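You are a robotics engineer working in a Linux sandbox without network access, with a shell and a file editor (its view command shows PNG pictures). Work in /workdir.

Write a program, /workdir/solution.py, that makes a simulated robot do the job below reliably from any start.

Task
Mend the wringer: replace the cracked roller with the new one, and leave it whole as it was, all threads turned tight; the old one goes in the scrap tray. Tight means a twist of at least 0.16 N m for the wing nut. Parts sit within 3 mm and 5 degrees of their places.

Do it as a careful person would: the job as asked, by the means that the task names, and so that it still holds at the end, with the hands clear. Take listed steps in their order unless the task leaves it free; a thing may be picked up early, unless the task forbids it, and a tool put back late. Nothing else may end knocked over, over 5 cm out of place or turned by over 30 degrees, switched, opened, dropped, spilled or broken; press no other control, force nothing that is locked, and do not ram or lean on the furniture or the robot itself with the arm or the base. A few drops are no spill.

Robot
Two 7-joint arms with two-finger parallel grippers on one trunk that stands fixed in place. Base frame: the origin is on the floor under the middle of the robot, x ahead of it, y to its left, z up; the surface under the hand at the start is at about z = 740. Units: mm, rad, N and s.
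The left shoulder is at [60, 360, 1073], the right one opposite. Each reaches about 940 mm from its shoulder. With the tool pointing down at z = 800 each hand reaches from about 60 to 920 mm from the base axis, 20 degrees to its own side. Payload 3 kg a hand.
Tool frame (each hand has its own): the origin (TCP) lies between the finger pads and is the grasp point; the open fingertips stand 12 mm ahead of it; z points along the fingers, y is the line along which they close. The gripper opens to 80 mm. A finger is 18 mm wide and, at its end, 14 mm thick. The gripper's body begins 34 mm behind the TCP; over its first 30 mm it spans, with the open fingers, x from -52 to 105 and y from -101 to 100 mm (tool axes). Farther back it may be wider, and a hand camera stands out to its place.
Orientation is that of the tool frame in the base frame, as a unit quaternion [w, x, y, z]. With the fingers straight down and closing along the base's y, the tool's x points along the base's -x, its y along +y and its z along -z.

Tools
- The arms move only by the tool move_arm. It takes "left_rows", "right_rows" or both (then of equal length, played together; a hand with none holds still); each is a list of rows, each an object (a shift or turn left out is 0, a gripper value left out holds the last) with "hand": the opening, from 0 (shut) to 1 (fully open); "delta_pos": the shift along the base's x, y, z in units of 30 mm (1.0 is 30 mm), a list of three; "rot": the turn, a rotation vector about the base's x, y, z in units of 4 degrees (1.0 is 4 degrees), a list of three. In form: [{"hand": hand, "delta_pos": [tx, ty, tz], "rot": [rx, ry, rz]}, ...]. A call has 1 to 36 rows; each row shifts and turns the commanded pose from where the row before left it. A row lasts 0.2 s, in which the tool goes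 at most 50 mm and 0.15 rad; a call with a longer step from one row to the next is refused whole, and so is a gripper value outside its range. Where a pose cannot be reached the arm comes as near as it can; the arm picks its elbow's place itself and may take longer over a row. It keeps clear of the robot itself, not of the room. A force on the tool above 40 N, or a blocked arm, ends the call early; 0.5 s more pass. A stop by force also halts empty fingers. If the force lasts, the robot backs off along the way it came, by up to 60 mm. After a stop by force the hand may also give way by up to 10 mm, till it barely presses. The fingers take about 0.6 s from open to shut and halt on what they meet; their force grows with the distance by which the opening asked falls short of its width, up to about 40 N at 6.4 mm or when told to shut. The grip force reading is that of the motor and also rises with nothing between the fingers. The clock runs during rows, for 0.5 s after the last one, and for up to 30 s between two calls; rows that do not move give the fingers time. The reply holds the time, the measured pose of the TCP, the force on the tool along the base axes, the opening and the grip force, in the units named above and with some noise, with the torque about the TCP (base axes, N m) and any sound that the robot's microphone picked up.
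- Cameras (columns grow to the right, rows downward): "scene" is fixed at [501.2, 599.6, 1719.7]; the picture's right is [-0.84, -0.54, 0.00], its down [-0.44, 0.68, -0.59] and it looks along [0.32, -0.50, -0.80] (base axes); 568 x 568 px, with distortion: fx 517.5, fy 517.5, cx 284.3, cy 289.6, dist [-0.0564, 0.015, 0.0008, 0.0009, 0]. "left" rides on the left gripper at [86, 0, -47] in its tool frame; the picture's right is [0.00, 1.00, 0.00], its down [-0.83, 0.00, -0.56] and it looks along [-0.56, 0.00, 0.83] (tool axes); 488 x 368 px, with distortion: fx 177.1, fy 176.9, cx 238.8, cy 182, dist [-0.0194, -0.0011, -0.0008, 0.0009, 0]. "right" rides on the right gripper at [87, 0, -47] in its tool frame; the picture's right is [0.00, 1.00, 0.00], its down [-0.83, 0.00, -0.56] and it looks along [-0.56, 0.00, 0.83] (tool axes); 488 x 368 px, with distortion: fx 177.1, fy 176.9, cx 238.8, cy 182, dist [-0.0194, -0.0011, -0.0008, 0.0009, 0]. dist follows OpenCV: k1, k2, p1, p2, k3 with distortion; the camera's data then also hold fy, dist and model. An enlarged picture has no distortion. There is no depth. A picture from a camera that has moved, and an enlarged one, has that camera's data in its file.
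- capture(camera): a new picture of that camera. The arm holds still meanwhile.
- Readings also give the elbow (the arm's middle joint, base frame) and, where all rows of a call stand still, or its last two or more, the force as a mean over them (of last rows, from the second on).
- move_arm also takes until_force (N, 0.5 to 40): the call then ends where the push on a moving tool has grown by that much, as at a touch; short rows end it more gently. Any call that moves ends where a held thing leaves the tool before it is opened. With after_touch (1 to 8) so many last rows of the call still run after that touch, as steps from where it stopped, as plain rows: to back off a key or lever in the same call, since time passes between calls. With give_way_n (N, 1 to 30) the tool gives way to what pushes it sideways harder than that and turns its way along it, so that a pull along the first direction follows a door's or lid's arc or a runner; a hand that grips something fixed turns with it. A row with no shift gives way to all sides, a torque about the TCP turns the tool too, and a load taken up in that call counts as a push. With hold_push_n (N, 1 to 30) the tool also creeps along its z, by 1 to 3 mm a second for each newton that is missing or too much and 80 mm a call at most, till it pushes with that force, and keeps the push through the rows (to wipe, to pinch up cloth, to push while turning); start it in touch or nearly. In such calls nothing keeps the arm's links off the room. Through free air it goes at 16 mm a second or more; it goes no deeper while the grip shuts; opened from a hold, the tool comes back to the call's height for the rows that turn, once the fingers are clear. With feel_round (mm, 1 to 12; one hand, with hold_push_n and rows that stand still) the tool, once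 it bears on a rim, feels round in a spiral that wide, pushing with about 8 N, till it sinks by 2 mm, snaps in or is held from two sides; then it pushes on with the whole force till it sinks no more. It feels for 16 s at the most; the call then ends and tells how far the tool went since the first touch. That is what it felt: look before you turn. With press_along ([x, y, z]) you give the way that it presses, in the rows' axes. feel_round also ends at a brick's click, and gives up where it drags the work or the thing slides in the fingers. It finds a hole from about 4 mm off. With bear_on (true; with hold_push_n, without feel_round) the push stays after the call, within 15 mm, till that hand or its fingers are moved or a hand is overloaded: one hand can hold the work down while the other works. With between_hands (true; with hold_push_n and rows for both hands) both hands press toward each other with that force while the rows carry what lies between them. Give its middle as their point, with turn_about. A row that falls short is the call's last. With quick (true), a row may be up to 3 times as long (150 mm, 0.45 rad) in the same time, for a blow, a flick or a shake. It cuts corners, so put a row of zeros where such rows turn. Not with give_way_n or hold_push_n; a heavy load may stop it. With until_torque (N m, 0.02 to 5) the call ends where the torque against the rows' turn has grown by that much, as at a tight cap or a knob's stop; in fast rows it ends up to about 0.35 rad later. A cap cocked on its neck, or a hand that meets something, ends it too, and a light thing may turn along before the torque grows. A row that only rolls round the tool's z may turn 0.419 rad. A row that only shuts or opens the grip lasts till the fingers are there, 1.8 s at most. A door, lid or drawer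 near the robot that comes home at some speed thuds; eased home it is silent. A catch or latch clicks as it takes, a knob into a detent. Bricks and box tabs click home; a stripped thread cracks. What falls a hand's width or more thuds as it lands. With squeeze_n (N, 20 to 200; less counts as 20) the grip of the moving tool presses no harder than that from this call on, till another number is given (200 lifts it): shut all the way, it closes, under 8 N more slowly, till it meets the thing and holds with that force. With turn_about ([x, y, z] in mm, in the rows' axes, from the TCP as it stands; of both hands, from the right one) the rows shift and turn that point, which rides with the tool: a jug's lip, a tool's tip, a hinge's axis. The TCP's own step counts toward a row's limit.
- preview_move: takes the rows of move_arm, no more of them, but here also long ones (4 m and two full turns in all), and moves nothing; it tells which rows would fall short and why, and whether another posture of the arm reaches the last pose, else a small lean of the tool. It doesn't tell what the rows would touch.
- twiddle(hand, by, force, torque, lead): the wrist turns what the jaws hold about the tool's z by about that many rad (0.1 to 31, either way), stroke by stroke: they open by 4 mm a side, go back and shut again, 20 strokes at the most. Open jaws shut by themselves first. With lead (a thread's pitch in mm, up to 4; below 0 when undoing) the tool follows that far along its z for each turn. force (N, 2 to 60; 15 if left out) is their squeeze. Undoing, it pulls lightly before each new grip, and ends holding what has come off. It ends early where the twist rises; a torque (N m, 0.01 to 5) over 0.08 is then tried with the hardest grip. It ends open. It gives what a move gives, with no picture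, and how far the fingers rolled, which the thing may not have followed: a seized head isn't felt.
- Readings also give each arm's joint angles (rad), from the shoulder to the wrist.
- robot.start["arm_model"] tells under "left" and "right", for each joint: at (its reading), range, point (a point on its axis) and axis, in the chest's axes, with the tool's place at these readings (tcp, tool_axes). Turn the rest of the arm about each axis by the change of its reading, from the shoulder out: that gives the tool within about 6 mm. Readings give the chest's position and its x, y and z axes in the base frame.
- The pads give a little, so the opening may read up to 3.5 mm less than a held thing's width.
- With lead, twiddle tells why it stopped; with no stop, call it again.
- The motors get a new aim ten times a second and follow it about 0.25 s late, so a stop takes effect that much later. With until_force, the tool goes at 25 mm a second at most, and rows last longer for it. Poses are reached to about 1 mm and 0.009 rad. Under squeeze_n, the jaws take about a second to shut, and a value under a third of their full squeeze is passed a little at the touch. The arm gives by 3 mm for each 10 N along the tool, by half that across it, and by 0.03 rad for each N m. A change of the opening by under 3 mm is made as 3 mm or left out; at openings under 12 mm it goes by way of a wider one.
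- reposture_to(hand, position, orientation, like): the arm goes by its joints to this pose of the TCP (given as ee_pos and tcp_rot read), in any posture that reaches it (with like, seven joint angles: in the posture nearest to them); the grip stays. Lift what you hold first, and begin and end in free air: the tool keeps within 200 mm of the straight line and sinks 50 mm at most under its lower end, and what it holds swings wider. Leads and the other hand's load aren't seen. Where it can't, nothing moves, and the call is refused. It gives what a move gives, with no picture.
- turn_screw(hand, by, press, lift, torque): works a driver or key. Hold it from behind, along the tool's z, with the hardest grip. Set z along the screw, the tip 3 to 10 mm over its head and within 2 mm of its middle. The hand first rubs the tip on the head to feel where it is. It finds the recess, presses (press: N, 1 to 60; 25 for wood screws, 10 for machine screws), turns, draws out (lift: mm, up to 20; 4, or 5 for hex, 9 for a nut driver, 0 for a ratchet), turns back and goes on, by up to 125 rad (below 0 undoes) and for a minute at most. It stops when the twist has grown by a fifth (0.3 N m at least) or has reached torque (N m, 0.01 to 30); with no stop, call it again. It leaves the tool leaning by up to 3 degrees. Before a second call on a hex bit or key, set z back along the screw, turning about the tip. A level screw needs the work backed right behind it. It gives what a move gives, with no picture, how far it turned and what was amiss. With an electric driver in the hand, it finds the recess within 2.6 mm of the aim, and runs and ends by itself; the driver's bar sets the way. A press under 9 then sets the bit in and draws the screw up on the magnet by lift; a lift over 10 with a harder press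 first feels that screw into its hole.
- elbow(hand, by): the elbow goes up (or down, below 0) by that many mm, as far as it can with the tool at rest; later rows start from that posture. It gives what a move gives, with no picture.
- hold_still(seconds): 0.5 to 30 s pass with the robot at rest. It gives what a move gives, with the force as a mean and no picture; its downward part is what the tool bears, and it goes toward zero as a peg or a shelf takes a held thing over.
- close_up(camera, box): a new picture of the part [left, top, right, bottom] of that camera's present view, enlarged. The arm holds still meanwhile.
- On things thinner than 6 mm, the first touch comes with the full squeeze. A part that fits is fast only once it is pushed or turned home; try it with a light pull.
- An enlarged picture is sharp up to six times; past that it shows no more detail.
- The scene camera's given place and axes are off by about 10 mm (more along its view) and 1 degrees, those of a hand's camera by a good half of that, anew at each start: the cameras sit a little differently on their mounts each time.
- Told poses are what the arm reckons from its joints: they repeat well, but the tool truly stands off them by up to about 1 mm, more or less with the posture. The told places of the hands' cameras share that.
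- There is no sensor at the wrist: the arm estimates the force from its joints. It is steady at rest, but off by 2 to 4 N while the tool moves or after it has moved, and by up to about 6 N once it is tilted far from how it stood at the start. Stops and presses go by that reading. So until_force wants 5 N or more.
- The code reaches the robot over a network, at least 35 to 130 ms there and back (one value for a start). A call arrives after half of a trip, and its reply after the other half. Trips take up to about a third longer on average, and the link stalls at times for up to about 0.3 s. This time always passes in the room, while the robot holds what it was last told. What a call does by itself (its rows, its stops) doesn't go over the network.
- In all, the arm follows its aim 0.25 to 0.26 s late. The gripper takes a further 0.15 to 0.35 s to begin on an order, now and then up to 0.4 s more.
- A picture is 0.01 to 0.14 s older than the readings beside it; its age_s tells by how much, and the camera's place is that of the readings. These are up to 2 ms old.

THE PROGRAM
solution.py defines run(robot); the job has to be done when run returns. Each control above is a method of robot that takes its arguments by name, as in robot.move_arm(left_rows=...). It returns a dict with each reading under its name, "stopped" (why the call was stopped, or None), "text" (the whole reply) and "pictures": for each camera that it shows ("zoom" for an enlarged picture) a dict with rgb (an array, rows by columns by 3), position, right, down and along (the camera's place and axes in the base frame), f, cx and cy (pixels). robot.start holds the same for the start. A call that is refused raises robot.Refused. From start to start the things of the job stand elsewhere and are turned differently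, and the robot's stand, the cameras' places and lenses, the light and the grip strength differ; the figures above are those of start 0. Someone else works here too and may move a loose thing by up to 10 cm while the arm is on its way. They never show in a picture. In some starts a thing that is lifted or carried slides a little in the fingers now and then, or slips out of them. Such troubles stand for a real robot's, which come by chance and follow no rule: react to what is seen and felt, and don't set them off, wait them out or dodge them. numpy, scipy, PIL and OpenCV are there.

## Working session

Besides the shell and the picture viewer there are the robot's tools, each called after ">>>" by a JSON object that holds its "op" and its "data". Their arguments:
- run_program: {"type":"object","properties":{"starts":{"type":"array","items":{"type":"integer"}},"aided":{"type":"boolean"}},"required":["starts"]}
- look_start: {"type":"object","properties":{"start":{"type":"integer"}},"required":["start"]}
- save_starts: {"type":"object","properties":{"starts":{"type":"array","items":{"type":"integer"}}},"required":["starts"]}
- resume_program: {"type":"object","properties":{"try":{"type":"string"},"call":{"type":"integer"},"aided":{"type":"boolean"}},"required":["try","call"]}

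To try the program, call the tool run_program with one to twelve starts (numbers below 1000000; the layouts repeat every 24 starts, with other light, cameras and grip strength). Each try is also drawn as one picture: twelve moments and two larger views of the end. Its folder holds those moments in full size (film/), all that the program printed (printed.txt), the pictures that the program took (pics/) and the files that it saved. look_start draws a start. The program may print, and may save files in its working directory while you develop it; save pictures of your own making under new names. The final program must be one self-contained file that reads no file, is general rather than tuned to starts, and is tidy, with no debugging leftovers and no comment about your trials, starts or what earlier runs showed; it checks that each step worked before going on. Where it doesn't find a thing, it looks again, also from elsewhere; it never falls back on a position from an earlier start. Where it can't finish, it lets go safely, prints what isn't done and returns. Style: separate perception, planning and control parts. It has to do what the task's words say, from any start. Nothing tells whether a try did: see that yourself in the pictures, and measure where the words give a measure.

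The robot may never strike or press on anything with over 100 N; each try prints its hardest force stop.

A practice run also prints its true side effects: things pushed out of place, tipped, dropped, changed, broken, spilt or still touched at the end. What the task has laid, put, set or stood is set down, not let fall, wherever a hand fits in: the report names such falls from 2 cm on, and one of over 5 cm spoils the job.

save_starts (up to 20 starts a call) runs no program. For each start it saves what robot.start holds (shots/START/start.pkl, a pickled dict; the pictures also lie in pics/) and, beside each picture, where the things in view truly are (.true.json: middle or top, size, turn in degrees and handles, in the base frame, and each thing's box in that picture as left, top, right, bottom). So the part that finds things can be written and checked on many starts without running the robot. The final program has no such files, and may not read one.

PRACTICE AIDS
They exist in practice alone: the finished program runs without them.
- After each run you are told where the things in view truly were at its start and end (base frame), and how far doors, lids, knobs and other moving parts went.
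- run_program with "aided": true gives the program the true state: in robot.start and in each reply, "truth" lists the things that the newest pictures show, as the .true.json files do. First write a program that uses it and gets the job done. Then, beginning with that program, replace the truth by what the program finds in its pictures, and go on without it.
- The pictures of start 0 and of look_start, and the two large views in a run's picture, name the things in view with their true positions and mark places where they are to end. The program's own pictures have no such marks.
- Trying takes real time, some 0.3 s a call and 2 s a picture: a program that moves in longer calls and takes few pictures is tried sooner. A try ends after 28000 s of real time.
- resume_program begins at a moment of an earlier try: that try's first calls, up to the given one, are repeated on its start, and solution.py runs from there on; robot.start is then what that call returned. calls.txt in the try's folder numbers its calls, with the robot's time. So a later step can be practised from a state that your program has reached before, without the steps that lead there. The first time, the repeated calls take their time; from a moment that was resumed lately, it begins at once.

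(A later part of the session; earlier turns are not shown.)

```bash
        half = kind.shape.starts[:, 0].max()
        options = []
        for angle in range(0, 360, 15):
            spine = transform(turn(Z, angle), np.outer(np.linspace(-half, half, 9), X))
            room = world.table.room(spots[:, None] + spine, taken).min(1) - kind.width / 2
            costs = (np.maximum(75 - room, 0) + 0.06 * np.linalg.norm(spots - place_of(part.pose), axis=1)
                     + 0.03 * abs(wrap(angle - heading(part.pose))))
            options += [(cost, (spot_, angle)) for cost, spot_ in zip(costs[room > 12], spots[room > 12])]

        def pose_of(option):
            return shift(*option[0]) @ turn(Z, option[1])

        def extra_cost(option):
            tool = pose_of(option) @ inverse(grip)
            if self.reach.stretch(raised(tool, LOOK_HEIGHT)) > 685 or abs(self.reach.twist(tool)) > 110:
                return np.inf
            body = Thing(hand_shape(kind.opening), tool)
            room = min(body.gap_to(thing) for thing in world.things(part))
            return max(30 - room, 0) if room > 12 else np.inf

        option = cheapest(options, extra_cost)[1]
        return None if option is None else pose_of(option)

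    def viewpoint(self, camera, target, wish, obstacles):
        """The tool pose whose camera looks at a point most nearly as wished: (azimuth, dip, distance)."""
        options = []
        for change in itertools.product((0, 15, -15, 30, -30, 60, -60), (0, 10, -10, -20), (0, 40, 90, 160, 260)):
            azimuth, dip, distance = np.add(wish, change)
            rotation = turn(Z, azimuth) @ turn(Y, dip - CAMERA_DIP) @ DOWN @ make_pose((0, 0, 0), camera[:3, :3])
            options.append((np.abs(change) @ (1, 1.5, 0.3), shift(*target) @ rotation @ shift(z=-distance)))

        def extra_cost(eye):
            tool = eye @ inverse(camera)
            hand, cost = Thing(hand_shape(80), tool), self.reach.strain(tool)
            sides = self.world.table.sides if self.world.table else (-np.inf, np.inf)
            if cost == np.inf or hand.points()[:, 2].min() < self.world.table_height + 60:
                return np.inf
            if not sides[0] + 120 < tool[1, 3] < sides[1] - 120:
                return np.inf
            return cost if min(hand.gap_to(thing) for thing in obstacles) > 28 else np.inf

        eye = cheapest(options, extra_cost)[1]
        return None if eye is None else eye @ inverse(camera)

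    def route(self, start, target, movers, obstacles):
        """Stops on a clear way to the target for `movers`, pairs of a shape and its pose in the tool."""
        def clear(pose):
            return self.reach.stretch(pose) < Reach.LONGEST + 6 and all(
                Thing(shape, pose @ held).gap_to(thing) > 14 for shape, held in movers for thing in obstacles)

        def lifted(pose, height):
            return raised(pose, max(height - pose[2, 3], 0))

        for detour, height in itertools.product(((), (self.reach.home,)), range(760, 1180, 20)):
            if height >= min(start[2, 3], target[2, 3]) - 20:
                stops = [lifted(start, height), *detour, lifted(target, height)]
                if all(clear(pose) for leg in itertools.pairwise(stops) for pose in self.reach.line(*leg, 20, 10)):
                    return [*stops, target]
        return None
EOF
cat > src/5_control.py <<'EOF'


# ======================================================================================
# Control
# ======================================================================================

ROW_MM, ROW_DEGREES, MOST_ROWS, FULL_OPENING = 30.0, 4.0, 36, 80.0
REST = [{}]


class Robot:
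    """The robot's tools, its newest readings and its two arms."""

    def __init__(self, tools):
        self.tools, self.readings = tools, dict(tools.start)
        self.left, self.right = Arm(self, "left"), Arm(self, "right")
        self.arms = (self.left, self.right)

    def call(self, tool, **arguments):
        try:
            reply = getattr(self.tools, tool)(**arguments)
        except self.tools.Refused as refusal:
            raise Setback(f"{tool} was refused: {refusal}") from refusal
        self.readings.update(reply)
        return reply

    def other(self, arm):
        return self.right if arm is self.left else self.left

    def scene(self):
        return View(self.call("capture", camera="scene")["pictures"]["scene"], Mount())


class Arm:
    """One arm with its fingers, its camera and the part that it carries."""

    def __init__(self, robot, name):
        self.robot, self.name = robot, name
        start = robot.readings
        shoulder = start["chest position"] + start["arm_model"][name]["point"][0] @ np.array(start["chest axes"])
        self.reach = Reach(shoulder)
        picture = start["pictures"][name]
        self.lens = View(picture, Mount())
        self.told_camera = inverse(self.pose) @ self.lens.told
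        self.load = self.grip = None

    def reading(self, key):
        return np.array(self.robot.readings[f"{self.name}_{key}"], float)

    @property
    def pose(self):
        return make_pose(self.reading("ee_pos"), Rotation.from_quat(np.roll(self.reading("tcp_rot"), -1)).as_matrix())

    @property
    def gap(self):
        return float(self.reading("finger_gap"))

    @property
    def camera(self):
        """The camera's true pose in the tool."""
        return self.told_camera @ self.lens.mount.pose

    def hand(self):
        return Thing(hand_shape(round(self.gap)), self.pose)

    def look(self, points=None):
        """A picture from this hand, enlarged round the points if there are any."""
        pixels = []
        if points is not None:
            self.lens.told = self.pose @ self.told_camera
            pixels, inside = self.lens.project(points)
            pixels = pixels[inside]
        if len(pixels):
            half = np.maximum(0.55 * np.ptp(pixels, axis=0) + 8, self.lens.size / 11)
            middle = (pixels.min(0) + pixels.max(0)) / 2
            corners = np.clip([middle - half, middle + half], 0, self.lens.size)
            picture = self.robot.call("close_up", camera=self.name, box=corners.astype(int).ravel().tolist())
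        else:
            picture = self.robot.call("capture", camera=self.name)
        hands = [Thing(hand_front(round(self.gap)), self.pose), self.robot.other(self).hand()]
        return View(next(iter(picture["pictures"].values())), self.lens.mount, hands)

    def play(self, rows, **until):
        """Runs rows; tells whether the force or torque in `until` ended them."""
        for first in range(0, len(rows), MOST_ROWS):
            stopped = self.robot.call("move_arm", **{f"{self.name}_rows": rows[first:first + MOST_ROWS]},
                                      **until)["stopped"]
            for arm in self.robot.arms:
                arm.follow_load()
            if stopped and until and "asked" in stopped:
                return True
            if stopped:
                raise Setback(stopped)
        return False

    def follow_load(self):
        if self.load:
            part = self.load
            part.pose = self.pose @ self.grip
            if self.gap < 2:
                self.load, part.lost = None, True
                raise Setback(f"the {part.name} slipped out of the fingers")

    def rows_along(self, stops, step=40.0):
        rows, start = [], self.pose
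        for stop in stops:
            for before, after in itertools.pairwise(self.reach.line(start, stop, step, min(step, 8))):
                rows.append({"delta_pos": ((place_of(after) - place_of(before)) / ROW_MM).tolist(),
                             "rot": (to_twist(after @ inverse(before))[3:] / ROW_DEGREES).tolist()})
            start = stop
        return rows

    def move(self, *stops, step=40.0):
        self.play(self.rows_along(stops, step) + REST)
        if separation(self.pose, stops[-1]) > 6:
            raise Setback(f"the {self.name} hand fell short")

    def settle(self, target, span=0.0):
        """Corrects the pose till the tool, and points `span` to both sides of it, are on target."""
        points = np.outer((-span, 0, span), X)
        self.move(target, step=15)
        for _ in range(5):
            if np.abs(transform(self.pose, points) - transform(target, points))[:, :2].max() < 0.3:
                break
            self.play(self.rows_along([target]) + 2 * REST)

    def feel(self, target, force=7.0):
        """Moves slowly; tells whether a touch ended the move."""
        return self.play(self.rows_along([target], 4), until_force=force)

    def rise(self, height):
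        self.move(raised(self.pose, height), step=20)

    @staticmethod
    def fingers(opening):
        return [{"hand": opening / FULL_OPENING}]

    def open(self, opening):
        self.load = None
        if abs(self.gap - opening) > 3:
            self.play(self.fingers(opening))

    def roll_rows(self, angle, pitch=0.0, step=23.0):
        """Rows that turn the tool about its own axis, counter-clockwise from above, along a thread."""
        count, up = int(np.ceil(abs(angle) / step)), -self.pose[:3, 2]
        return count * [{"delta_pos": (up * pitch * angle / 360 / count / ROW_MM).tolist(),
                         "rot": (up * angle / count / ROW_DEGREES).tolist()}]

    def is_anchored(self):
        """Tugs gently at what the fingers hold; tells whether that kept the hand down."""
        start = self.pose
        self.play([{"delta_pos": [0, 0, 3.5 / ROW_MM]}] + REST)
        if self.pose[2, 3] - start[2, 3] > 2.2:
            return False
        self.play([{"delta_pos": [0, 0, -3.5 / ROW_MM]}])
        return True
EOF
cat > src/6_job.py <<'EOF'


# ======================================================================================
# The job
# ======================================================================================

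ATTEMPTS = 6
ON_THE_TABLE = freedom((6, 6, 2), (1, 2, 4))
NEARLY_KNOWN = freedom((3, 3, 2), (1, 1.5, 2))
TIGHT_TORQUE = 0.5


class Job:
    def __init__(self, tools):
        self.robot, self.world = Robot(tools), World()
        self.planners = {arm: Planner(arm.reach, self.world) for arm in self.robot.arms}
        self.studs = {}
        self.misses = []

    def steps(self):
        world = self.world
        return [("find the wringer", self.survey, None),
                *((f"take off the {part.name}", self.take_off, part) for part in world.built_in[:4]),
                ("put the cracked roller in the scrap tray", self.scrap, world.old_roller),
                *((f"fit the {part.name}", self.fit, part) for part in (world.new_roller, world.yoke, world.bar)),
                *((f"screw on the {nut.name}", self.screw_on, nut) for nut in world.nuts),
                *((f"tighten the {nut.name}", self.tighten, nut) for nut in world.nuts),
                ("check the work", self.check, None)]

    def run(self):
        steps = self.steps()
        for index, (name, step, part) in enumerate(steps):
            try:
                self.persist(name, step, part)
            except Failure as failure:
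                self.let_go()
                print(f"Stopped: {failure}. Not done: {'; '.join(name for name, *_ in steps[index:])}.")
                return
        print("The wringer is mended.")

    def persist(self, name, step, part):
        self.misses = []
        for _ in range(ATTEMPTS):
            try:
                return step(part) if part else step()
            except Setback as setback:
                print(f"Setback ({name}): {setback}.")
                self.back_off()
        raise Failure(f"could not {name}")

    def back_off(self):
        for arm in self.robot.arms:
            try:
                if not arm.load and arm.gap < 50:
                    arm.open(56)
                arm.rise(np.clip(self.world.table_height + 240 - arm.pose[2, 3], 0, 40))
            except Setback as setback:
                print(f"Setback (backing off): {setback}.")

    def let_go(self):
        for arm in self.robot.arms:
            try:
                if arm.load:
                    self.park(arm)
                self.send_home(arm)
            except (Setback, Failure) as trouble:
                print(f"The {arm.name} hand could not withdraw: {trouble}.")

    # Moving about

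    def obstacles(self, arm):
        return [*self.world.things(arm.load), self.robot.other(arm).hand()]

    def travel(self, arm, target):
        movers = [(arm.hand().shape, np.eye(4))] + ([(arm.load.shape, arm.grip)] if arm.load else [])
        stops = self.planners[arm].route(arm.pose, target, movers, self.obstacles(arm))
        if stops is None:
            raise Setback(f"no clear way for the {arm.name} hand")
        arm.move(*stops, step=30 if arm.load else 42)

    def send_home(self, arm):
        if separation(arm.pose, arm.reach.home) > 10:
            self.travel(arm, arm.reach.home)

    def view_from(self, arm, target, wish, points=None):
        """Brings the camera to look at a point; None if it cannot get there."""
        tool = self.planners[arm].viewpoint(arm.camera, target, wish, self.obstacles(arm))
        if tool is None:
            return None
        self.travel(arm, tool)
        return arm.look(points)

    # Finding things

    def survey(self):
        world, wringer = self.world, Thing(self.world.whole_wringer(), None)
        wide = self.first_look(wringer)
        world.set_wringer(wringer.pose)
        found = []
        for arm in self.robot.arms:
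            self.calibrate_camera(arm, wringer)
            found.append(wringer.pose)
            self.send_home(arm)
            wide.append(arm.look())
        world.set_wringer(found[0] @ from_twist(to_twist(inverse(found[0]) @ found[1]) / 2))
        world.table = TableTop(wide, world.frame)
        for part in (world.new_roller, world.tray, world.rack):
            fits = [self.fit_spotted(view, part, place_of(view.pose) + 150 * X, 380) for view in wide]
            pose, quality = max(fits, key=lambda fit: fit[1])
            if quality > GOOD_SUPPORT + 0.1:
                part.pose = pose
        for part in (world.new_roller, world.tray):
            if part.pose is None:
                self.search(part)

    def first_look(self, wringer):
        """Looks from high up till the wringer is found; gives the pictures."""
        views = []
        for x, y, tilt in ((610, 280, 8), (560, 200, 0), (640, 380, 12)):
            for arm in self.robot.arms:
                arm.move(shift(x, arm.reach.side * y, 1130) @ turn(Y, tilt) @ DOWN)
                views.append(arm.look())
            guesses = spot_wringer(views) + spot_wringer([*views, self.robot.scene()])
            fits = [best_fit([view], wringer.shape, guesses, freedom((12, 15, 8), (0.5, 0.5, 2.5)))
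                    for view in views[-2:]]
            pose, quality = max(fits, key=lambda fit: fit[1])
            if quality > GOOD_SUPPORT + 0.05:
                wringer.pose = shift(*pose[:2, 3], TABLE_HEIGHT) @ turn(Z, heading(pose))
                return views
        raise Failure("the wringer is nowhere in sight")

    def calibrate_camera(self, arm, wringer):
        side, views = arm.reach.side, []
        self.send_home(self.robot.other(arm))
        for azimuth, dip, along in ((50, 56, 115), (0, 34, -20), (-20, 62, 115), (-90, 38, 115),
                                    (-130, 66, 20), (-175, 56, 115)):
            target = transform(wringer.pose, (side * along, 0, 130))
            near = wringer.points()[np.linalg.norm(wringer.points() - target, axis=1) < 170]
            views.append(self.view_from(arm, target, (side * azimuth, dip, 220), near))
        if calibrate([view for view in views if view], wringer, arm.lens.mount) < 0.7:
            raise Setback(f"the {arm.name} camera does not agree with itself")

    def fit_spotted(self, view, part, centre, radius):
        scenery = self.world.things(part)
        guesses = spot(view, part.kind, centre, radius, self.world.table_height, scenery)
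        return best_fit([view], part.shape, guesses, ON_THE_TABLE, scenery)

    def refit(self, views, part, guesses, leeway):
        """Takes a part's pose from views, if its outline is there; tells whether it was."""
        if part.kind is NUT:
            guesses = [guess @ turn(Z, angle) for guess in guesses for angle in (0, 25, -25)]
            leeway = np.maximum(leeway, freedom(0, (0, 0, 10)))
        pose, quality = best_fit(views, part.shape, guesses, leeway, self.world.things(part))
        if quality < GOOD_SUPPORT:
            return False
        if part.pose is not None and pose[:3, 0] @ part.pose[:3, 0] < 0:
            pose = pose @ turn(Z, 180)
        part.pose, part.lost = pose, False
        return True

    def confirm(self, arm, part):
        """Looks whether a part is still about where it was, and refines its pose."""
        part.lost = not self.refit([arm.look(part.points())], part, [part.pose], NEARLY_KNOWN)
        return not part.lost

    def search(self, part, arms=None):
        """Looks for a part round its last place, and then all over the table."""
        world = self.world
        places = [place_of(world.frame.pose) + (-40, y, 0) for y in (330, -330, 0)]
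        if part.pose is not None:
            places = 2 * [place_of(part.pose)] + places
        for place, azimuth in zip(places, itertools.cycle((0, -70))):
            idle = [arm for arm in arms or self.robot.arms if not arm.load]
            arm = min(idle, key=lambda arm: np.linalg.norm(place - arm.reach.shoulder))
            if not self.robot.other(arm).load:
                self.send_home(self.robot.other(arm))
            view = self.view_from(arm, place, (arm.reach.side * azimuth, 64, 330))
            if view is None:
                continue
            for guess in spot(view, part.kind, place, 260, world.table_height, world.things(part)):
                turned = [guess @ turn(Z, angle) for angle in ((0, 60, 120) if part.kind is NUT else (0,))]
                if self.refit([arm.look(Thing(part.shape, guess).points())], part, turned, ON_THE_TABLE):
                    return
        raise Failure(f"the {part.name} is nowhere in sight")

    # Picking and placing

    def holder(self, part):
        return next((arm for arm in self.robot.arms if arm.load is part), None)

    def approach(self, part, goal):
        """Brings the better hand over a part, and looks; gives the arm and its grasp."""
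        for _ in range(4):
            if part.lost:
                self.search(part)
            plans = {arm: self.planners[arm].grasp(part, goal, self.misses) for arm in self.robot.arms}
            arm = min(plans, key=lambda arm: plans[arm][0] + 0.1 * abs(part.pose[1, 3] - arm.reach.shoulder[1]))
            _, pose, tool = plans[arm]
            if tool is None:
                raise Failure(f"no hand can take the {part.name}")
            self.send_home(self.robot.other(arm))
            self.travel(arm, raised(tool, LOOK_HEIGHT))
            arm.open(part.kind.opening)
            part.pose = pose
            if self.confirm(arm, part) and separation(part.pose, pose) < 6:
                return arm, part.pose @ inverse(pose) @ tool
        raise Setback(f"the {part.name} does not stay where it is seen")

    def close_on(self, arm, part, tool):
        """Lowers the open hand round a part, and grips it."""
        arm.settle(raised(tool, 36))
        if arm.feel(tool) and arm.pose[2, 3] > tool[2, 3] + 2.5:
            self.misses.append(tool)
            raise Setback(f"the fingers met something beside the {part.name}")
        arm.play(arm.fingers(0))
        if not -4 < arm.gap - part.kind.width < 3:
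            part.lost = True
            raise Setback(f"the fingers missed the {part.name}")

    def pick(self, part, goal=None):
        """Takes a part and lifts it clear; gives the arm that holds it."""
        if self.holder(part):
            return self.holder(part)
        arm, tool = self.approach(part, goal)
        self.close_on(arm, part, tool)
        arm.load, arm.grip = part, inverse(arm.pose) @ part.pose
        arm.grip[1, 3] = 0
        in_wringer = self.world.seat_error(part)[0] < part.kind.entry
        if arm.feel(raised(arm.pose, part.kind.entry + 18 if in_wringer else 25), 25):
            raise Setback(f"the {part.name} is stuck")
        return arm

    def inspect_grip(self, arm):
        """Measures how the load lies in the fingers."""
        part = arm.load
        view = arm.look(part.points())
        tool = view.told @ inverse(arm.told_camera)
        part.pose = tool @ arm.grip
        if part.kind is NUT:
            guesses, leeway = [part.pose], freedom((1.5, 1, 1.5), (2, 4, 10))
        else:
            guesses = [tool @ turn(Y, angle) @ arm.grip for angle in (0, 6, -6)]
            leeway = freedom((0.1, 0.5, 2), (0.5, 3, 0.5))
        if not self.refit([view], part, guesses, leeway):
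            raise Setback(f"the {part.name} does not lie in the fingers as it should")
        arm.grip = inverse(tool) @ part.pose

    def hover(self, arm, goal, height):
        """Carries the load to a height above a goal, in the way that it truly lies in the fingers."""
        self.travel(arm, raised(goal, height) @ inverse(arm.grip))
        self.inspect_grip(arm)
        arm.move(raised(goal, height) @ inverse(arm.grip), step=15)

    def lower(self, arm, goal, force=7.0):
        """Lowers the load till it bears on something; gives its height above the goal."""
        if not arm.feel(raised(goal, -7) @ inverse(arm.grip), force):
            raise Setback(f"nothing bears the {arm.load.name}")
        return arm.load.pose[2, 3] - goal[2, 3]

    def release(self, arm):
        """Lets go, draws back, and checks where the part lies."""
        part = arm.load
        arm.open(min(part.kind.opening, 58))
        arm.rise(LOOK_HEIGHT)
        if not self.confirm(arm, part):
            self.search(part)

    def park(self, arm):
        part, tried = arm.load, []
        for _ in range(3):
            goal = self.planners[arm].parking(part, arm.grip, tried)
            if goal is None:
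                break
            self.hover(arm, goal, 30)
            if self.lower(arm, goal) < 5:
                return self.release(arm)
            arm.rise(30)
            tried.append(goal)
        raise Failure(f"no room on the table for the {part.name}")

    def arrival(self, arm, goal):
        pose = self.planners[arm].arrival(arm.load, arm.grip, goal)[1]
        if pose is None:
            self.park(arm)
            raise Setback("the part has to be gripped anew")
        return pose

    # The steps

    def take_off(self, part):
        if part.lost:
            self.search(part)
        if self.holder(part) or part.pose[2, 3] > self.world.table_height + 45:
            on_stud = part.kind is NUT and not self.holder(part) and self.world.seat_error(part)[0] < 10
            self.park(self.unscrew(part) if on_stud else self.pick(part))

    def scrap(self, roller):
        tray = self.world.tray
        arm = self.pick(roller, raised(tray.pose, 4 + roller.kind.foot))
        watcher = self.robot.other(arm)
        for _ in range(3):
            seen_at, goal = tray.pose, self.arrival(arm, raised(tray.pose, 4 + roller.kind.foot))
            self.hover(arm, goal, 70)
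            view = self.view_from(watcher, place_of(tray.pose), (60 * arm.reach.side, 48, 380), tray.points())
            if not (view and self.refit([view], tray, [tray.pose], NEARLY_KNOWN)):
                self.search(tray)
            if separation(tray.pose, seen_at) < 6 and angle_between(tray.pose[:3, 0], seen_at[:3, 0]) < 2.5:
                break
        else:
            raise Setback("the scrap tray does not stay where it is seen")
        self.send_home(watcher)
        arm.move(raised(goal, 35) @ inverse(arm.grip), step=15)
        if self.lower(arm, goal) > 7:
            raise Setback("the cracked roller came down on the tray's rim")
        self.release(arm)
        if not self.world.in_tray(roller):
            raise Setback("the cracked roller is not in the tray")

    def sight_load(self, arm):
        """Measures with the other hand's camera how the hovering load stands to the wringer."""
        part, watcher, world = arm.load, self.robot.other(arm), self.world
        side, views = watcher.reach.side, []
        target = transform(world.frame.pose, (side * 112, 0, 160))
        near = transform(world.frame.pose, [(side * x, y, z) for x in (30, 160) for y in (-40, 40) for z in (80, 215)])
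        for azimuth, dip in ((-25, 36), (-85, 40)):
            view = self.view_from(watcher, target, (heading(world.frame.pose) - 90 + side * azimuth, dip, 210), near)
            if view:
                view.mount = Mount(view.mount.pose)
                views.append(view)
        others = world.things(part, world.frame)
        cameras = {view.mount: freedom(1.5, 0.2) for view in views}
        align(views, [world.frame], cameras, 2, [part, *others])
        part.pose, quality = best_fit(views, part.shape, [part.pose], freedom((3, 0.8, 1), (0.3, 0.5, 0.25)),
                                      [world.frame, *others])
        if quality < GOOD_SUPPORT or support(views, [world.frame], [part, *others]) < GOOD_SUPPORT:
            part.pose = arm.pose @ arm.grip
            raise Setback(f"the {part.name} cannot be made out over the wringer")
        arm.grip = inverse(arm.pose) @ part.pose

    def fit(self, part):
        world = self.world
        if part.lost:
            self.search(part)
        if self.holder(part) or max(world.seat_error(part)) > 2.5:
            self.insert(self.pick(part, world.seat_of(part)))
        if max(world.seat_error(part)) > 2.5:
            raise Setback(f"the {part.name} does not sit in its place")

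    def insert(self, arm):
        part, entry = arm.load, arm.load.kind.entry
        goal = self.arrival(arm, self.world.seat_of(part))
        self.hover(arm, goal, entry + 18)
        self.sight_load(arm)
        for x, y in ((0, 0), (0.9, 0), (-0.9, 0), (0, 0.9), (0, -0.9)):
            aim = shift(*self.world.frame.pose[:3, :3] @ (x, y, 0)) @ goal
            arm.settle(raised(aim, entry + 3) @ inverse(arm.grip), 130)
            height = self.lower(arm, aim)
            if 2.5 < height < entry - 20:
                height = self.lower(arm, aim, 10)
            if height < 2.5:
                return self.release(arm)
            arm.rise(entry + 4 - height)
        raise Setback(f"the {part.name} does not go in")

    # Wing nuts

    def nut_arm(self, nut):
        return self.robot.left if nut.seat[0, 3] > 0 else self.robot.right

    def nut_grasp(self, nut, twist, height=0.0):
        """The upright tool pose on a nut's hub that has this twist."""
        return self.nut_arm(nut).reach.twisted(shift(*place_of(nut.pose) + (NUT.grip_height + height) * Z) @ DOWN, twist)

    def take_hold(self, nut, way):
        """Measures a nut on its stud from two sides and grips it for turning one way (1 undoes).

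        Gives the angle of the first stroke.
        """
        arm = self.nut_arm(nut)
        sense = way * arm.reach.side
        self.send_home(self.robot.other(arm))
        self.travel(arm, self.nut_grasp(nut, 90 * sense, 55))
        arm.open(NUT.opening)
        views = [arm.look(nut.points())]
        arm.play(arm.roll_rows(-180 * way) + REST)
        views.append(arm.look(nut.points()))
        guesses = [nut.pose @ turn(Z, angle) for angle in (0, 60, 120)]
        if not self.refit(views, nut, guesses, freedom((1, 1, 2), (0.3, 0.3, 10))):
            nut.lost = True
            raise Setback(f"the {nut.name} is not seen on its stud")
        self.studs.setdefault(nut, place_of(nut.pose))
        stroke = 50 + (way * (tool_yaw(self.nut_grasp(nut, 90 * sense)) - heading(nut.pose)) - 50) % 180
        self.close_on(arm, nut, self.nut_grasp(nut, (90 - stroke) * sense))
        return stroke

    def stroke(self, nut, angle, step=23.0, **until):
        """Turns the gripped nut along its thread; tells whether the torque in `until` ended that."""
        arm = self.nut_arm(nut)
        start = arm.reach.twist(arm.pose)
        stopped = arm.play(arm.roll_rows(angle, THREAD_PITCH, step), **until)
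        turned = arm.reach.side * (arm.reach.twist(arm.pose) - start)
        nut.pose = nut.pose @ turn(Z, turned) @ shift(z=THREAD_PITCH * turned / 360)
        return stopped

    def regrip(self, nut, way):
        """Opens, goes back half a turn and grips again."""
        arm = self.nut_arm(nut)
        arm.play(arm.fingers(NUT.opening) + arm.roll_rows(-180 * way))
        target = self.nut_grasp(nut, arm.reach.twist(arm.pose))
        off = separation(arm.pose, target) > 0.6
        arm.play((arm.rows_along([target]) if off else []) + arm.fingers(0))
        if not -4 < arm.gap - NUT.width < 3:
            nut.lost = True
            raise Setback(f"the fingers missed the {nut.name}")

    def nut_height(self, nut):
        return nut.pose[2, 3] - self.world.seat_of(nut)[2, 3]

    def unscrew(self, nut):
        """Undoes a nut till it comes off; gives the arm that holds it."""
        arm, angle = self.nut_arm(nut), self.take_hold(nut, 1)
        while self.nut_height(nut) < NUT.entry + 3:
            self.stroke(nut, angle)
            grip = inverse(arm.pose) @ nut.pose
            if self.nut_height(nut) > NUT.entry - 1.5 and not arm.is_anchored():
                arm.load, arm.grip = nut, grip
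                arm.rise(25)
                return arm
            self.regrip(nut, 1)
            angle = 180
        raise Setback(f"the {nut.name} does not come off")

    def screw_on(self, nut):
        """Sets a nut on its stud and turns it till the thread has caught."""
        seat = make_pose(self.studs[nut], np.eye(3))
        arm = self.pick(nut, seat)
        if arm is not self.nut_arm(nut):
            raise Failure(f"the {nut.name} is in the wrong hand")
        sense = -arm.reach.side
        tool = arm.reach.twisted(seat @ DOWN, -135 * sense)
        goal = seat @ turn(Z, heading(tool @ arm.grip))
        self.hover(arm, goal, NUT.entry + 16)
        arm.settle(raised(goal, NUT.entry + 3) @ inverse(arm.grip))
        if abs(self.lower(arm, goal, 6) - NUT.entry) > 2.5:
            raise Setback(f"the {nut.name} is not on the stud's tip")
        offset = (place_of(nut.pose) - place_of(arm.pose)).tolist()
        rows = int(np.ceil(270 / 8)) * [{"delta_pos": [0, 0, -1.5 / 34 / ROW_MM], "rot": [0, 0, -270 / 34 / ROW_DEGREES]}]
        arm.play(rows, turn_about=offset)
        pose = nut.pose
        if not arm.is_anchored():
            raise Setback(f"the thread of the {nut.name} did not catch")
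        arm.open(NUT.opening)
        nut.pose = shift(*self.studs[nut][:2], pose[2, 3]) @ turn(Z, heading(pose))
        arm.rise(40)

    def tighten(self, nut):
        arm, angle = self.nut_arm(nut), self.take_hold(nut, -1)
        while self.nut_height(nut) > -3:
            step = 23 if self.nut_height(nut) > 1.5 else 6
            if self.stroke(nut, -angle, step, until_torque=TIGHT_TORQUE):
                break
            self.regrip(nut, -1)
            angle = 180
        self.robot.call("hold_still", seconds=0.5)
        twist = arm.reading("ft_torque")[2]
        arm.open(NUT.opening)
        self.robot.call("hold_still", seconds=0.5)
        twist -= arm.reading("ft_torque")[2]
        arm.rise(55)
        if not self.confirm(arm, nut) or self.nut_height(nut) > 1.5 or twist < 0.3:
            raise Setback(f"the {nut.name} is not tight yet")

    def check(self):
        for arm in self.robot.arms:
            self.send_home(arm)


def run(robot):
    Job(robot).run()
EOF
cat > harness.py <<'EOF'


# ---- development harness (not part of the final program) ----
import sys, pickle, time, traceback, os
from PIL import Image
np.set_printoptions(precision=1,suppress=True,linewidth=200)
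RESUME=None
_S={'calls':0,'pic':0,'truth':{}}
def _f(p): return f"[{p[0,3]:.1f} {p[1,3]:.1f} {p[2,3]:.1f}|{heading(p):.1f} p{np.degrees(np.arcsin(p[2,0])):.1f} r{np.degrees(np.arcsin(p[2,1])):.1f}]"
def _overlay(v,things,scenery):
    im=np.clip(np.exp(v.colours)-30,0,255).astype(np.uint8)
    for e in visible_edges([v],things,scenery):
        s=e.spreads(.3); o,c=e.match(s)
        for p,oo,cc,ss in zip(e.pixels,o,c,s):
            cv2.circle(im,tuple(map(int,np.round(p*16))),12,(0,255,255) if cc>0 and abs(oo)<ss else (255,0,255),-1,cv2.LINE_AA,4)
    return im[::-1,::-1]
_call=Robot.call
def _logcall(self,tool,**a):
    r=_call(self,tool,**a); _S['calls']+=1
    for t in r.get('truth') or []: _S['truth'].setdefault(t['name'],{})[t['centre'][1]>_S.get('y0',0) if t['name']=='wing nut' else 0]=t
    if tool=='move_arm':
        h='left' if 'left_rows' in a else 'right'; arm=getattr(self,h); ex=''
        for ln in r['text'].split('\n'):
            if 'sound' in ln or 'heard' in ln or 'reach' in ln: ex+=' !!'+ln[:110]
        print(f"  .{_S['calls']} t{r['time_s']:.0f} {h[0]} n{len(a[h+'_rows'])} {place_of(arm.pose)} y{tool_yaw(arm.pose):.1f} F{arm.reading('force')} Tz{arm.reading('ft_torque')[2]:.2f} g{arm.gap} j7={arm.reading('joint angles')[6]:.2f} {(r['stopped'] or '')[:150]}{ex}")
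    if tool=='hold_still': print('  . still',r['left_ft_torque'][2],r['right_ft_torque'][2])
    return r
Robot.call=_logcall
_bf=best_fit
def best_fit(views,shape,guesses,leeway,scenery=()):
    t0=time.process_time(); p,q=_bf(views,shape,guesses,leeway,scenery); _S['pic']+=1; n=_S['pic']
    name={id(k.shape):nm for nm,k in (('roller',NEW_ROLLER),('yoke',YOKE),('bar',BAR),('nut',NUT),('tray',TRAY),('rack',RACK))}.get(id(shape),'wringer')
    who=sys._getframe(1).f_code.co_name; who=sys._getframe(2).f_code.co_name if who=='refit' else who
    if p is not None:
        print(f"  fit{n} {who} {name} q={q:.2f} {_f(p)} from {_f(guesses[0])} n{len(guesses)} {time.process_time()-t0:.1f}s")
        if who not in('calibrate','fit_spotted','first_look') or q<0.6 and name=='wringer':
            Image.fromarray(np.concatenate([_overlay(v,[Thing(shape,p)],scenery) for v in views],1)).save(f'fit{n}.jpg',quality=90)
            def light(v):
                w=object.__new__(View); w.__dict__.update(v.__dict__); w.colours=v.colours.astype(np.float16); w.hands=[(t.shape.prisms,t.pose) for t in v.hands]; w.mount=v.mount.pose; return w.__dict__
            pickle.dump(([light(v) for v in views],name,guesses,leeway,[(t.shape.prisms,t.pose) for t in scenery],p,q),open(f'fit{n}.pkl','wb'))
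    return p,q
_cal=calibrate
def calibrate(views,wringer,mount):
    q=_cal(views,wringer,mount); print(f'CAL q={q:.2f}',_f(wringer.pose),np.round(to_twist(mount.pose),2).tolist()); return q
def _state(job):
    w=job.world
    return dict(calls=_S['calls'],poses=[t.pose for t in _all(w)],table=w.table and w.table.__dict__,mounts=[a.lens.mount.pose for a in job.robot.arms],
                studs=[job.studs.get(n) for n in w.nuts],start=_S['start'])
def _all(w): return [w.frame,*w.built_in,w.new_roller,w.tray,w.rack]
_persist=Job.persist
def _logpersist(self,name,step,part):
    k=[s[0] for s in self.steps()].index(name)
    if RESUME and k<RESUME[1]: return
    if STOP and k>=STOP: return
    print(f"STEP {k} {name} call {_S['calls']} t={self.robot.readings['time_s']}")
    if k: pickle.dump(_state(self),open(f'state{k}.pkl','wb'))
    _persist(self,name,step,part)
    _S['y0']=self.world.frame.pose[1,3]
    if part is not None:
        nm='wing nut' if part.kind is NUT else part.name
        print('   done',_f(part.pose),'truth',[(t['centre'],t['yaw'],t['tilt']) for t in _S['truth'].get(nm,{}).values()])
Job.persist=_logpersist
STOP=None
def run(robot):
    out=sys.stdout; sys.stdout=open('log.txt','w',buffering=1)
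    try:
        if RESUME:
            st=pickle.load(open(f'/workdir/runs/{RESUME[0]}/state{RESUME[1]}.pkl','rb')); now=dict(robot.start)
            class P:
                start=st['start']
                def __getattr__(s,k): return getattr(robot,k)
            job=Job(P()); job.robot.readings.update(now); _S['calls']=st['calls']; _S['start']=st['start']
            for t,p in zip(_all(job.world),st['poses']): t.pose=p
            job.world.table=object.__new__(TableTop); job.world.table.__dict__.update(st['table'])
            for a,m in zip(job.robot.arms,st['mounts']): a.lens.mount.pose=m
            job.studs={n:s for n,s in zip(job.world.nuts,st['studs']) if s is not None}
        else:
            _S['start']=dict(robot.start); job=Job(robot)
        job.run()
    except Exception:
        traceback.print_exc(file=sys.stdout); print('CRASH')
    sys.stdout=out
    for ln in open('log.txt'):
        if ln.startswith(('Setback','Stopped','The ','CRASH')): print(ln.rstrip()[:200])
EOF
cat > build.py <<'EOF'
import sys,glob
s=''.join(open(f).read() for f in sorted(glob.glob('/workdir/src/[0-9]*.py')))
a=sys.argv[1:]
if a[:1]!=['final']:
    h=open('/workdir/harness.py').read()
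    for x in a:
        k,v=x.split('=')
        if k=='resume':
            d,n=v.split(':'); h=h.replace('RESUME=None',f'RESUME=({d!r},{n})')
            import pickle; print('resume at call',pickle.load(open(f'/workdir/runs/{d}/state{n}.pkl','rb'))['calls'])
        if k=='stop': h=h.replace('STOP=None',f'STOP={v}')
    s+=h
open('/workdir/solution.py','w').write(s); compile(s,'solution.py','exec'); print(len(s.split('\n')),'lines')
EOF
python3 build.py
cat > t2.py <<'EOF'
# offline planning check on all layouts
exec(open('/workdir/dev.py').read())
class T0(TableTop):
    def __init__(s,c):
        s.grid=level_grid(c,900,740,6); g=s.grid-[c[0],c[1],0]
        s.top=np.uint8((g[...,0]>-210)&(g[...,0]<300)&(abs(g[...,1])<670)); s.sides=(c[1]-670,c[1]+670)
def fmt(p): return f"({p[0,3]:.0f},{p[1,3]:.0f},{heading(p):.0f})"
for s in map(int,sys.argv[1:]) if sys.argv[1:] else range(24):
    t0=time.time(); L=layout(s); w=World(); c=L['pressure bar']['centre']; w.set_wringer(shift(c[0],c[1],740)@turn(Z,90)); w.table=T0(c)
    t=L['new roller']; w.new_roller.pose=shift(*t['centre'])@turn(Z,t['yaw']); t=L['scrap']; w.tray.pose=shift(*t['top'][:2],740)@turn(Z,t['yaw']); w.rack.pose=shift(c[0]+38,c[1]+318,740)
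    P={h:Planner(Reach(np.array([60,sg*360.,1073])),w) for h,sg in (('l',1),('r',-1))}
    out=f'{s} {c[:2]} '
    def pick(part,goal):
        pl={h:P[h].grasp(part,goal) for h in P}; h=min(pl,key=lambda h:pl[h][0]+0.1*abs(part.pose[1,3]-P[h].reach.shoulder[1])); cost,pose,tool=pl[h]
        if tool is None: return h,None,'NONE'
        g=inverse(tool)@pose
        return h,g,f"{h}{cost:.0f}[o{g[0,3]:.0f} t{angle_between(tool[:3,2],-Z):.0f}]"
    for part in w.built_in[:4]:
        h,g,d=pick(part,None); p=P[h].parking(part,g); out+=f'{part.name[:1] if part.kind is NUT else part.name.split()[1]}:{d}{fmt(p) if p is not None else "NOPARK"} '; part.pose=p
    goal=raised(w.tray.pose,26); h,g,d=pick(w.old_roller,goal); out+='old:'+d+' '; w.old_roller.pose=goal
    for part in (w.new_roller,w.yoke,w.bar,*w.nuts):
        h,g,d=pick(part,w.seat_of(part)); out+=d+' '; part.pose=w.seat_of(part)
    print(out,'%.0fs'%(time.time()-t0),flush=True)
EOF
timeout 550 python3 t2.py
```

```text
1549 lines
0 [770.0, 0.0] l:l0[o0 t0](655,495,90) r:r0[o0 t0](790,-540,90) bar:l25[o-11 t6](835,510,150) yoke:l21[o2 t6](610,0,90) old:r32[o-1 t13] l22[o-1 t6] l21[o2 t6] l28[o-11 t6] l0[o0 t0] r0[o0 t0]  4s
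1 [720.0, 0.0] l:l0[o0 t0](625,480,90) r:r0[o0 t0](790,-480,90) bar:l0[o0 t0](805,510,150) yoke:l0[o0 t0](550,-120,90) old:r9[o-1 t6] l15[o-1 t8] r0[o0 t0] l1[o0 t0] l0[o0 t0] r0[o0 t0]  4s
2 [770.0, 50.0] l:l0[o0 t0](775,545,90) r:r3[o0 t0](775,-490,90) bar:l8[o0 t0](610,35,90) yoke:l7[o0 t0](685,500,90) old:r32[o12 t18] l15[o-1 t6] l7[o0 t0] l8[o0 t0] l0[o0 t0] r3[o0 t0]  4s
3 [720.0, 0.0] l:l0[o0 t0](595,360,90) r:r0[o0 t0](610,-360,120) bar:l0[o0 t0](760,495,180) yoke:l0[o0 t0](565,-60,90) old:NONE NONE r0[o0 t0] l0[o0 t0] l0[o0 t0] r0[o0 t0]  9s
4 [770.0, 0.0] l:l0[o0 t0](655,495,90) r:r0[o0 t0](655,-435,90) bar:l25[o-11 t6](610,135,90) yoke:l21[o2 t6](820,525,150) old:r66[o35 t19] l36[o-1 t6] l22[o2 t6] l25[o-11 t6] l0[o0 t0] r0[o0 t0]  6s
5 [720.0, 50.0] l:l0[o0 t0](595,485,90) r:r0[o0 t0](595,-160,75) bar:l0[o0 t0](775,560,165) yoke:l0[o0 t0](580,290,90) old:r16[o12 t6] l15[o12 t0] l0[o0 t0] l0[o0 t0] l0[o0 t0] r0[o0 t0]  4s
6 [770.0, 50.0] l:l0[o0 t0](655,500,90) r:r3[o0 t0](760,-490,90) bar:l8[o0 t0](790,575,165) yoke:l7[o0 t0](610,50,90) old:r36[o12 t18] l15[o-1 t6] l7[o0 t0] l9[o0 t0] l0[o0 t0] r3[o0 t0]  4s
7 [720.0, -50.0] l:l0[o0 t0](595,385,90) r:r0[o0 t0](595,-560,90) bar:r0[o0 t0](580,-290,90) yoke:r0[o0 t0](790,-590,15) old:r22[o12 t0] l24[o0 t0] r1[o0 t0] r0[o0 t0] l0[o0 t0] r0[o0 t0]  4s
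8 [720.0, 0.0] l:l0[o0 t0](595,300,90) r:r0[o0 t0](790,-510,90) bar:l0[o0 t0](760,495,180) yoke:l0[o0 t0](565,0,90) old:r9[o-1 t6] l20[o-1 t6] l0[o0 t0] l0[o0 t0] l0[o0 t0] r0[o0 t0]  3s
9 [720.0, -50.0] l:l0[o0 t0](610,430,90) r:r0[o0 t0](595,-530,90) bar:r0[o0 t0](580,-290,90) yoke:r0[o0 t0](775,-590,15) old:r17[o-1 t6] l16[o12 t0] r0[o0 t0] r0[o0 t0] l0[o0 t0] r0[o0 t0]  4s
10 [770.0, 50.0] l:l0[o0 t0](640,140,180) r:r3[o0 t0](655,-430,90) bar:l8[o0 t0](595,-40,90) yoke:l7[o0 t0](790,575,135) old:r32[o12 t18] l15[o-1 t6] l7[o0 t0] l8[o0 t0] l0[o0 t0] r3[o0 t0]  5s
11 [720.0, 0.0] l:l0[o0 t0](760,495,90) r:r0[o0 t0](595,-195,30) bar:l0[o0 t0](565,15,90) yoke:l0[o0 t0](655,525,135) old:r9[o-1 t6] l9[o-1 t6] l0[o0 t0] l0[o0 t0] l0[o0 t0] r0[o0 t0]  4s
12 [770.0, 50.0] l:l0[o0 t0](640,305,90) r:r3[o0 t0](655,-490,90) bar:l8[o0 t0](805,560,165) yoke:l7[o0 t0](610,50,90) old:r45[o24 t18] l34[o-0 t6] l7[o0 t0] l11[o-12 t0] l0[o0 t0] r3[o0 t0]  5s
13 [720.0, 100.0] l:l0[o0 t0](730,595,90) r:r0[o0 t0](595,-395,90) bar:l0[o0 t0](565,100,90) yoke:l0[o0 t0](640,610,135) old:r28[o12 t12] l9[o-1 t6] l0[o0 t0] l0[o0 t0] l0[o0 t0] r0[o0 t0]  4s
14 [720.0, -100.0] l:l0[o0 t0](595,320,90) r:r0[o0 t0](625,-595,90) bar:r0[o0 t0](775,-640,15) yoke:r0[o0 t0](550,-130,90) old:r9[o-1 t6] NONE r0[o0 t0] r4[o-12 t0] l0[o0 t0] r0[o0 t0]  5s
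15 [720.0, 50.0] l:l0[o0 t0](805,545,75) r:r0[o0 t0](595,-415,90) bar:l0[o0 t0](565,50,90) yoke:l0[o0 t0](580,-205,75) old:r20[o-1 t8] l9[o-1 t6] r8[o0 t0] l0[o0 t0] l4[o0 t0] r0[o0 t0]  4s
16 [720.0, -50.0] l:l0[o0 t0](595,160,120) r:r0[o0 t0](790,-590,90) bar:r0[o0 t0](565,-50,90) yoke:r0[o0 t0](655,-590,-45) old:r9[o-1 t6] l16[o12 t0] r0[o0 t0] r0[o0 t0] l0[o0 t0] r3[o0 t0]  4s
17 [720.0, -100.0] l:l0[o0 t0](595,320,90) r:r0[o0 t0](730,-595,90) bar:r0[o0 t0](550,-130,90) yoke:r0[o0 t0](655,-640,-45) old:r9[o-1 t6] NONE r0[o0 t0] r0[o0 t0] l0[o0 t0] r0[o0 t0]  7s
18 [720.0, -50.0] l:l0[o0 t0](745,445,90) r:r0[o0 t0](625,-545,90) bar:r0[o0 t0](790,-590,15) yoke:r0[o0 t0](565,-50,90) old:r9[o-1 t6] l16[o12 t0] r0[o0 t0] r3[o0 t0] l0[o0 t0] r0[o0 t0]  4s
19 [770.0, -50.0] l:l3[o0 t0](775,445,90) r:r0[o0 t0](670,-560,90) bar:r8[o0 t0](610,-50,90) yoke:r7[o0 t0](790,-590,135) old:r15[o-1 t8] l32[o12 t0] r8[o0 t0] r8[o0 t0] l3[o0 t0] r0[o0 t0]  4s
20 [720.0, -100.0] l:l0[o0 t0](715,395,90) r:r0[o0 t0](655,-595,90) bar:r0[o0 t0](565,-55,90) yoke:r0[o0 t0](775,-640,30) old:r9[o-1 t6] l28[o12 t0] r3[o0 t0] r0[o0 t0] l0[o0 t0] r0[o0 t0]  4s
21 [720.0, -100.0] l:l0[o0 t0](595,245,90) r:r0[o0 t0](760,-640,90) bar:r0[o0 t0](550,-205,90) yoke:r0[o0 t0](685,-595,15) old:r9[o-1 t6] NONE r0[o0 t0] r0[o0 t0] l0[o0 t0] r0[o0 t0]  7s
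22 [720.0, -50.0] l:l0[o0 t0](595,370,90) r:r0[o0 t0](595,-560,90) bar:r0[o0 t0](565,-35,90) yoke:r0[o0 t0](760,-590,-30) old:r9[o-1 t6] l18[o12 t0] r0[o0 t0] r0[o0 t0] l0[o0 t0] r0[o0 t0]  4s
23 [720.0, -50.0] l:l0[o0 t0](595,415,90) r:r0[o0 t0](595,-590,90) bar:r0[o0 t0](565,-50,90) yoke:r0[o0 t0](805,-560,0) old:r9[o-1 t6] l16[o12 t0] r4[o0 t0] r0[o0 t0] l0[o0 t0] r0[o0 t0]  4s
```

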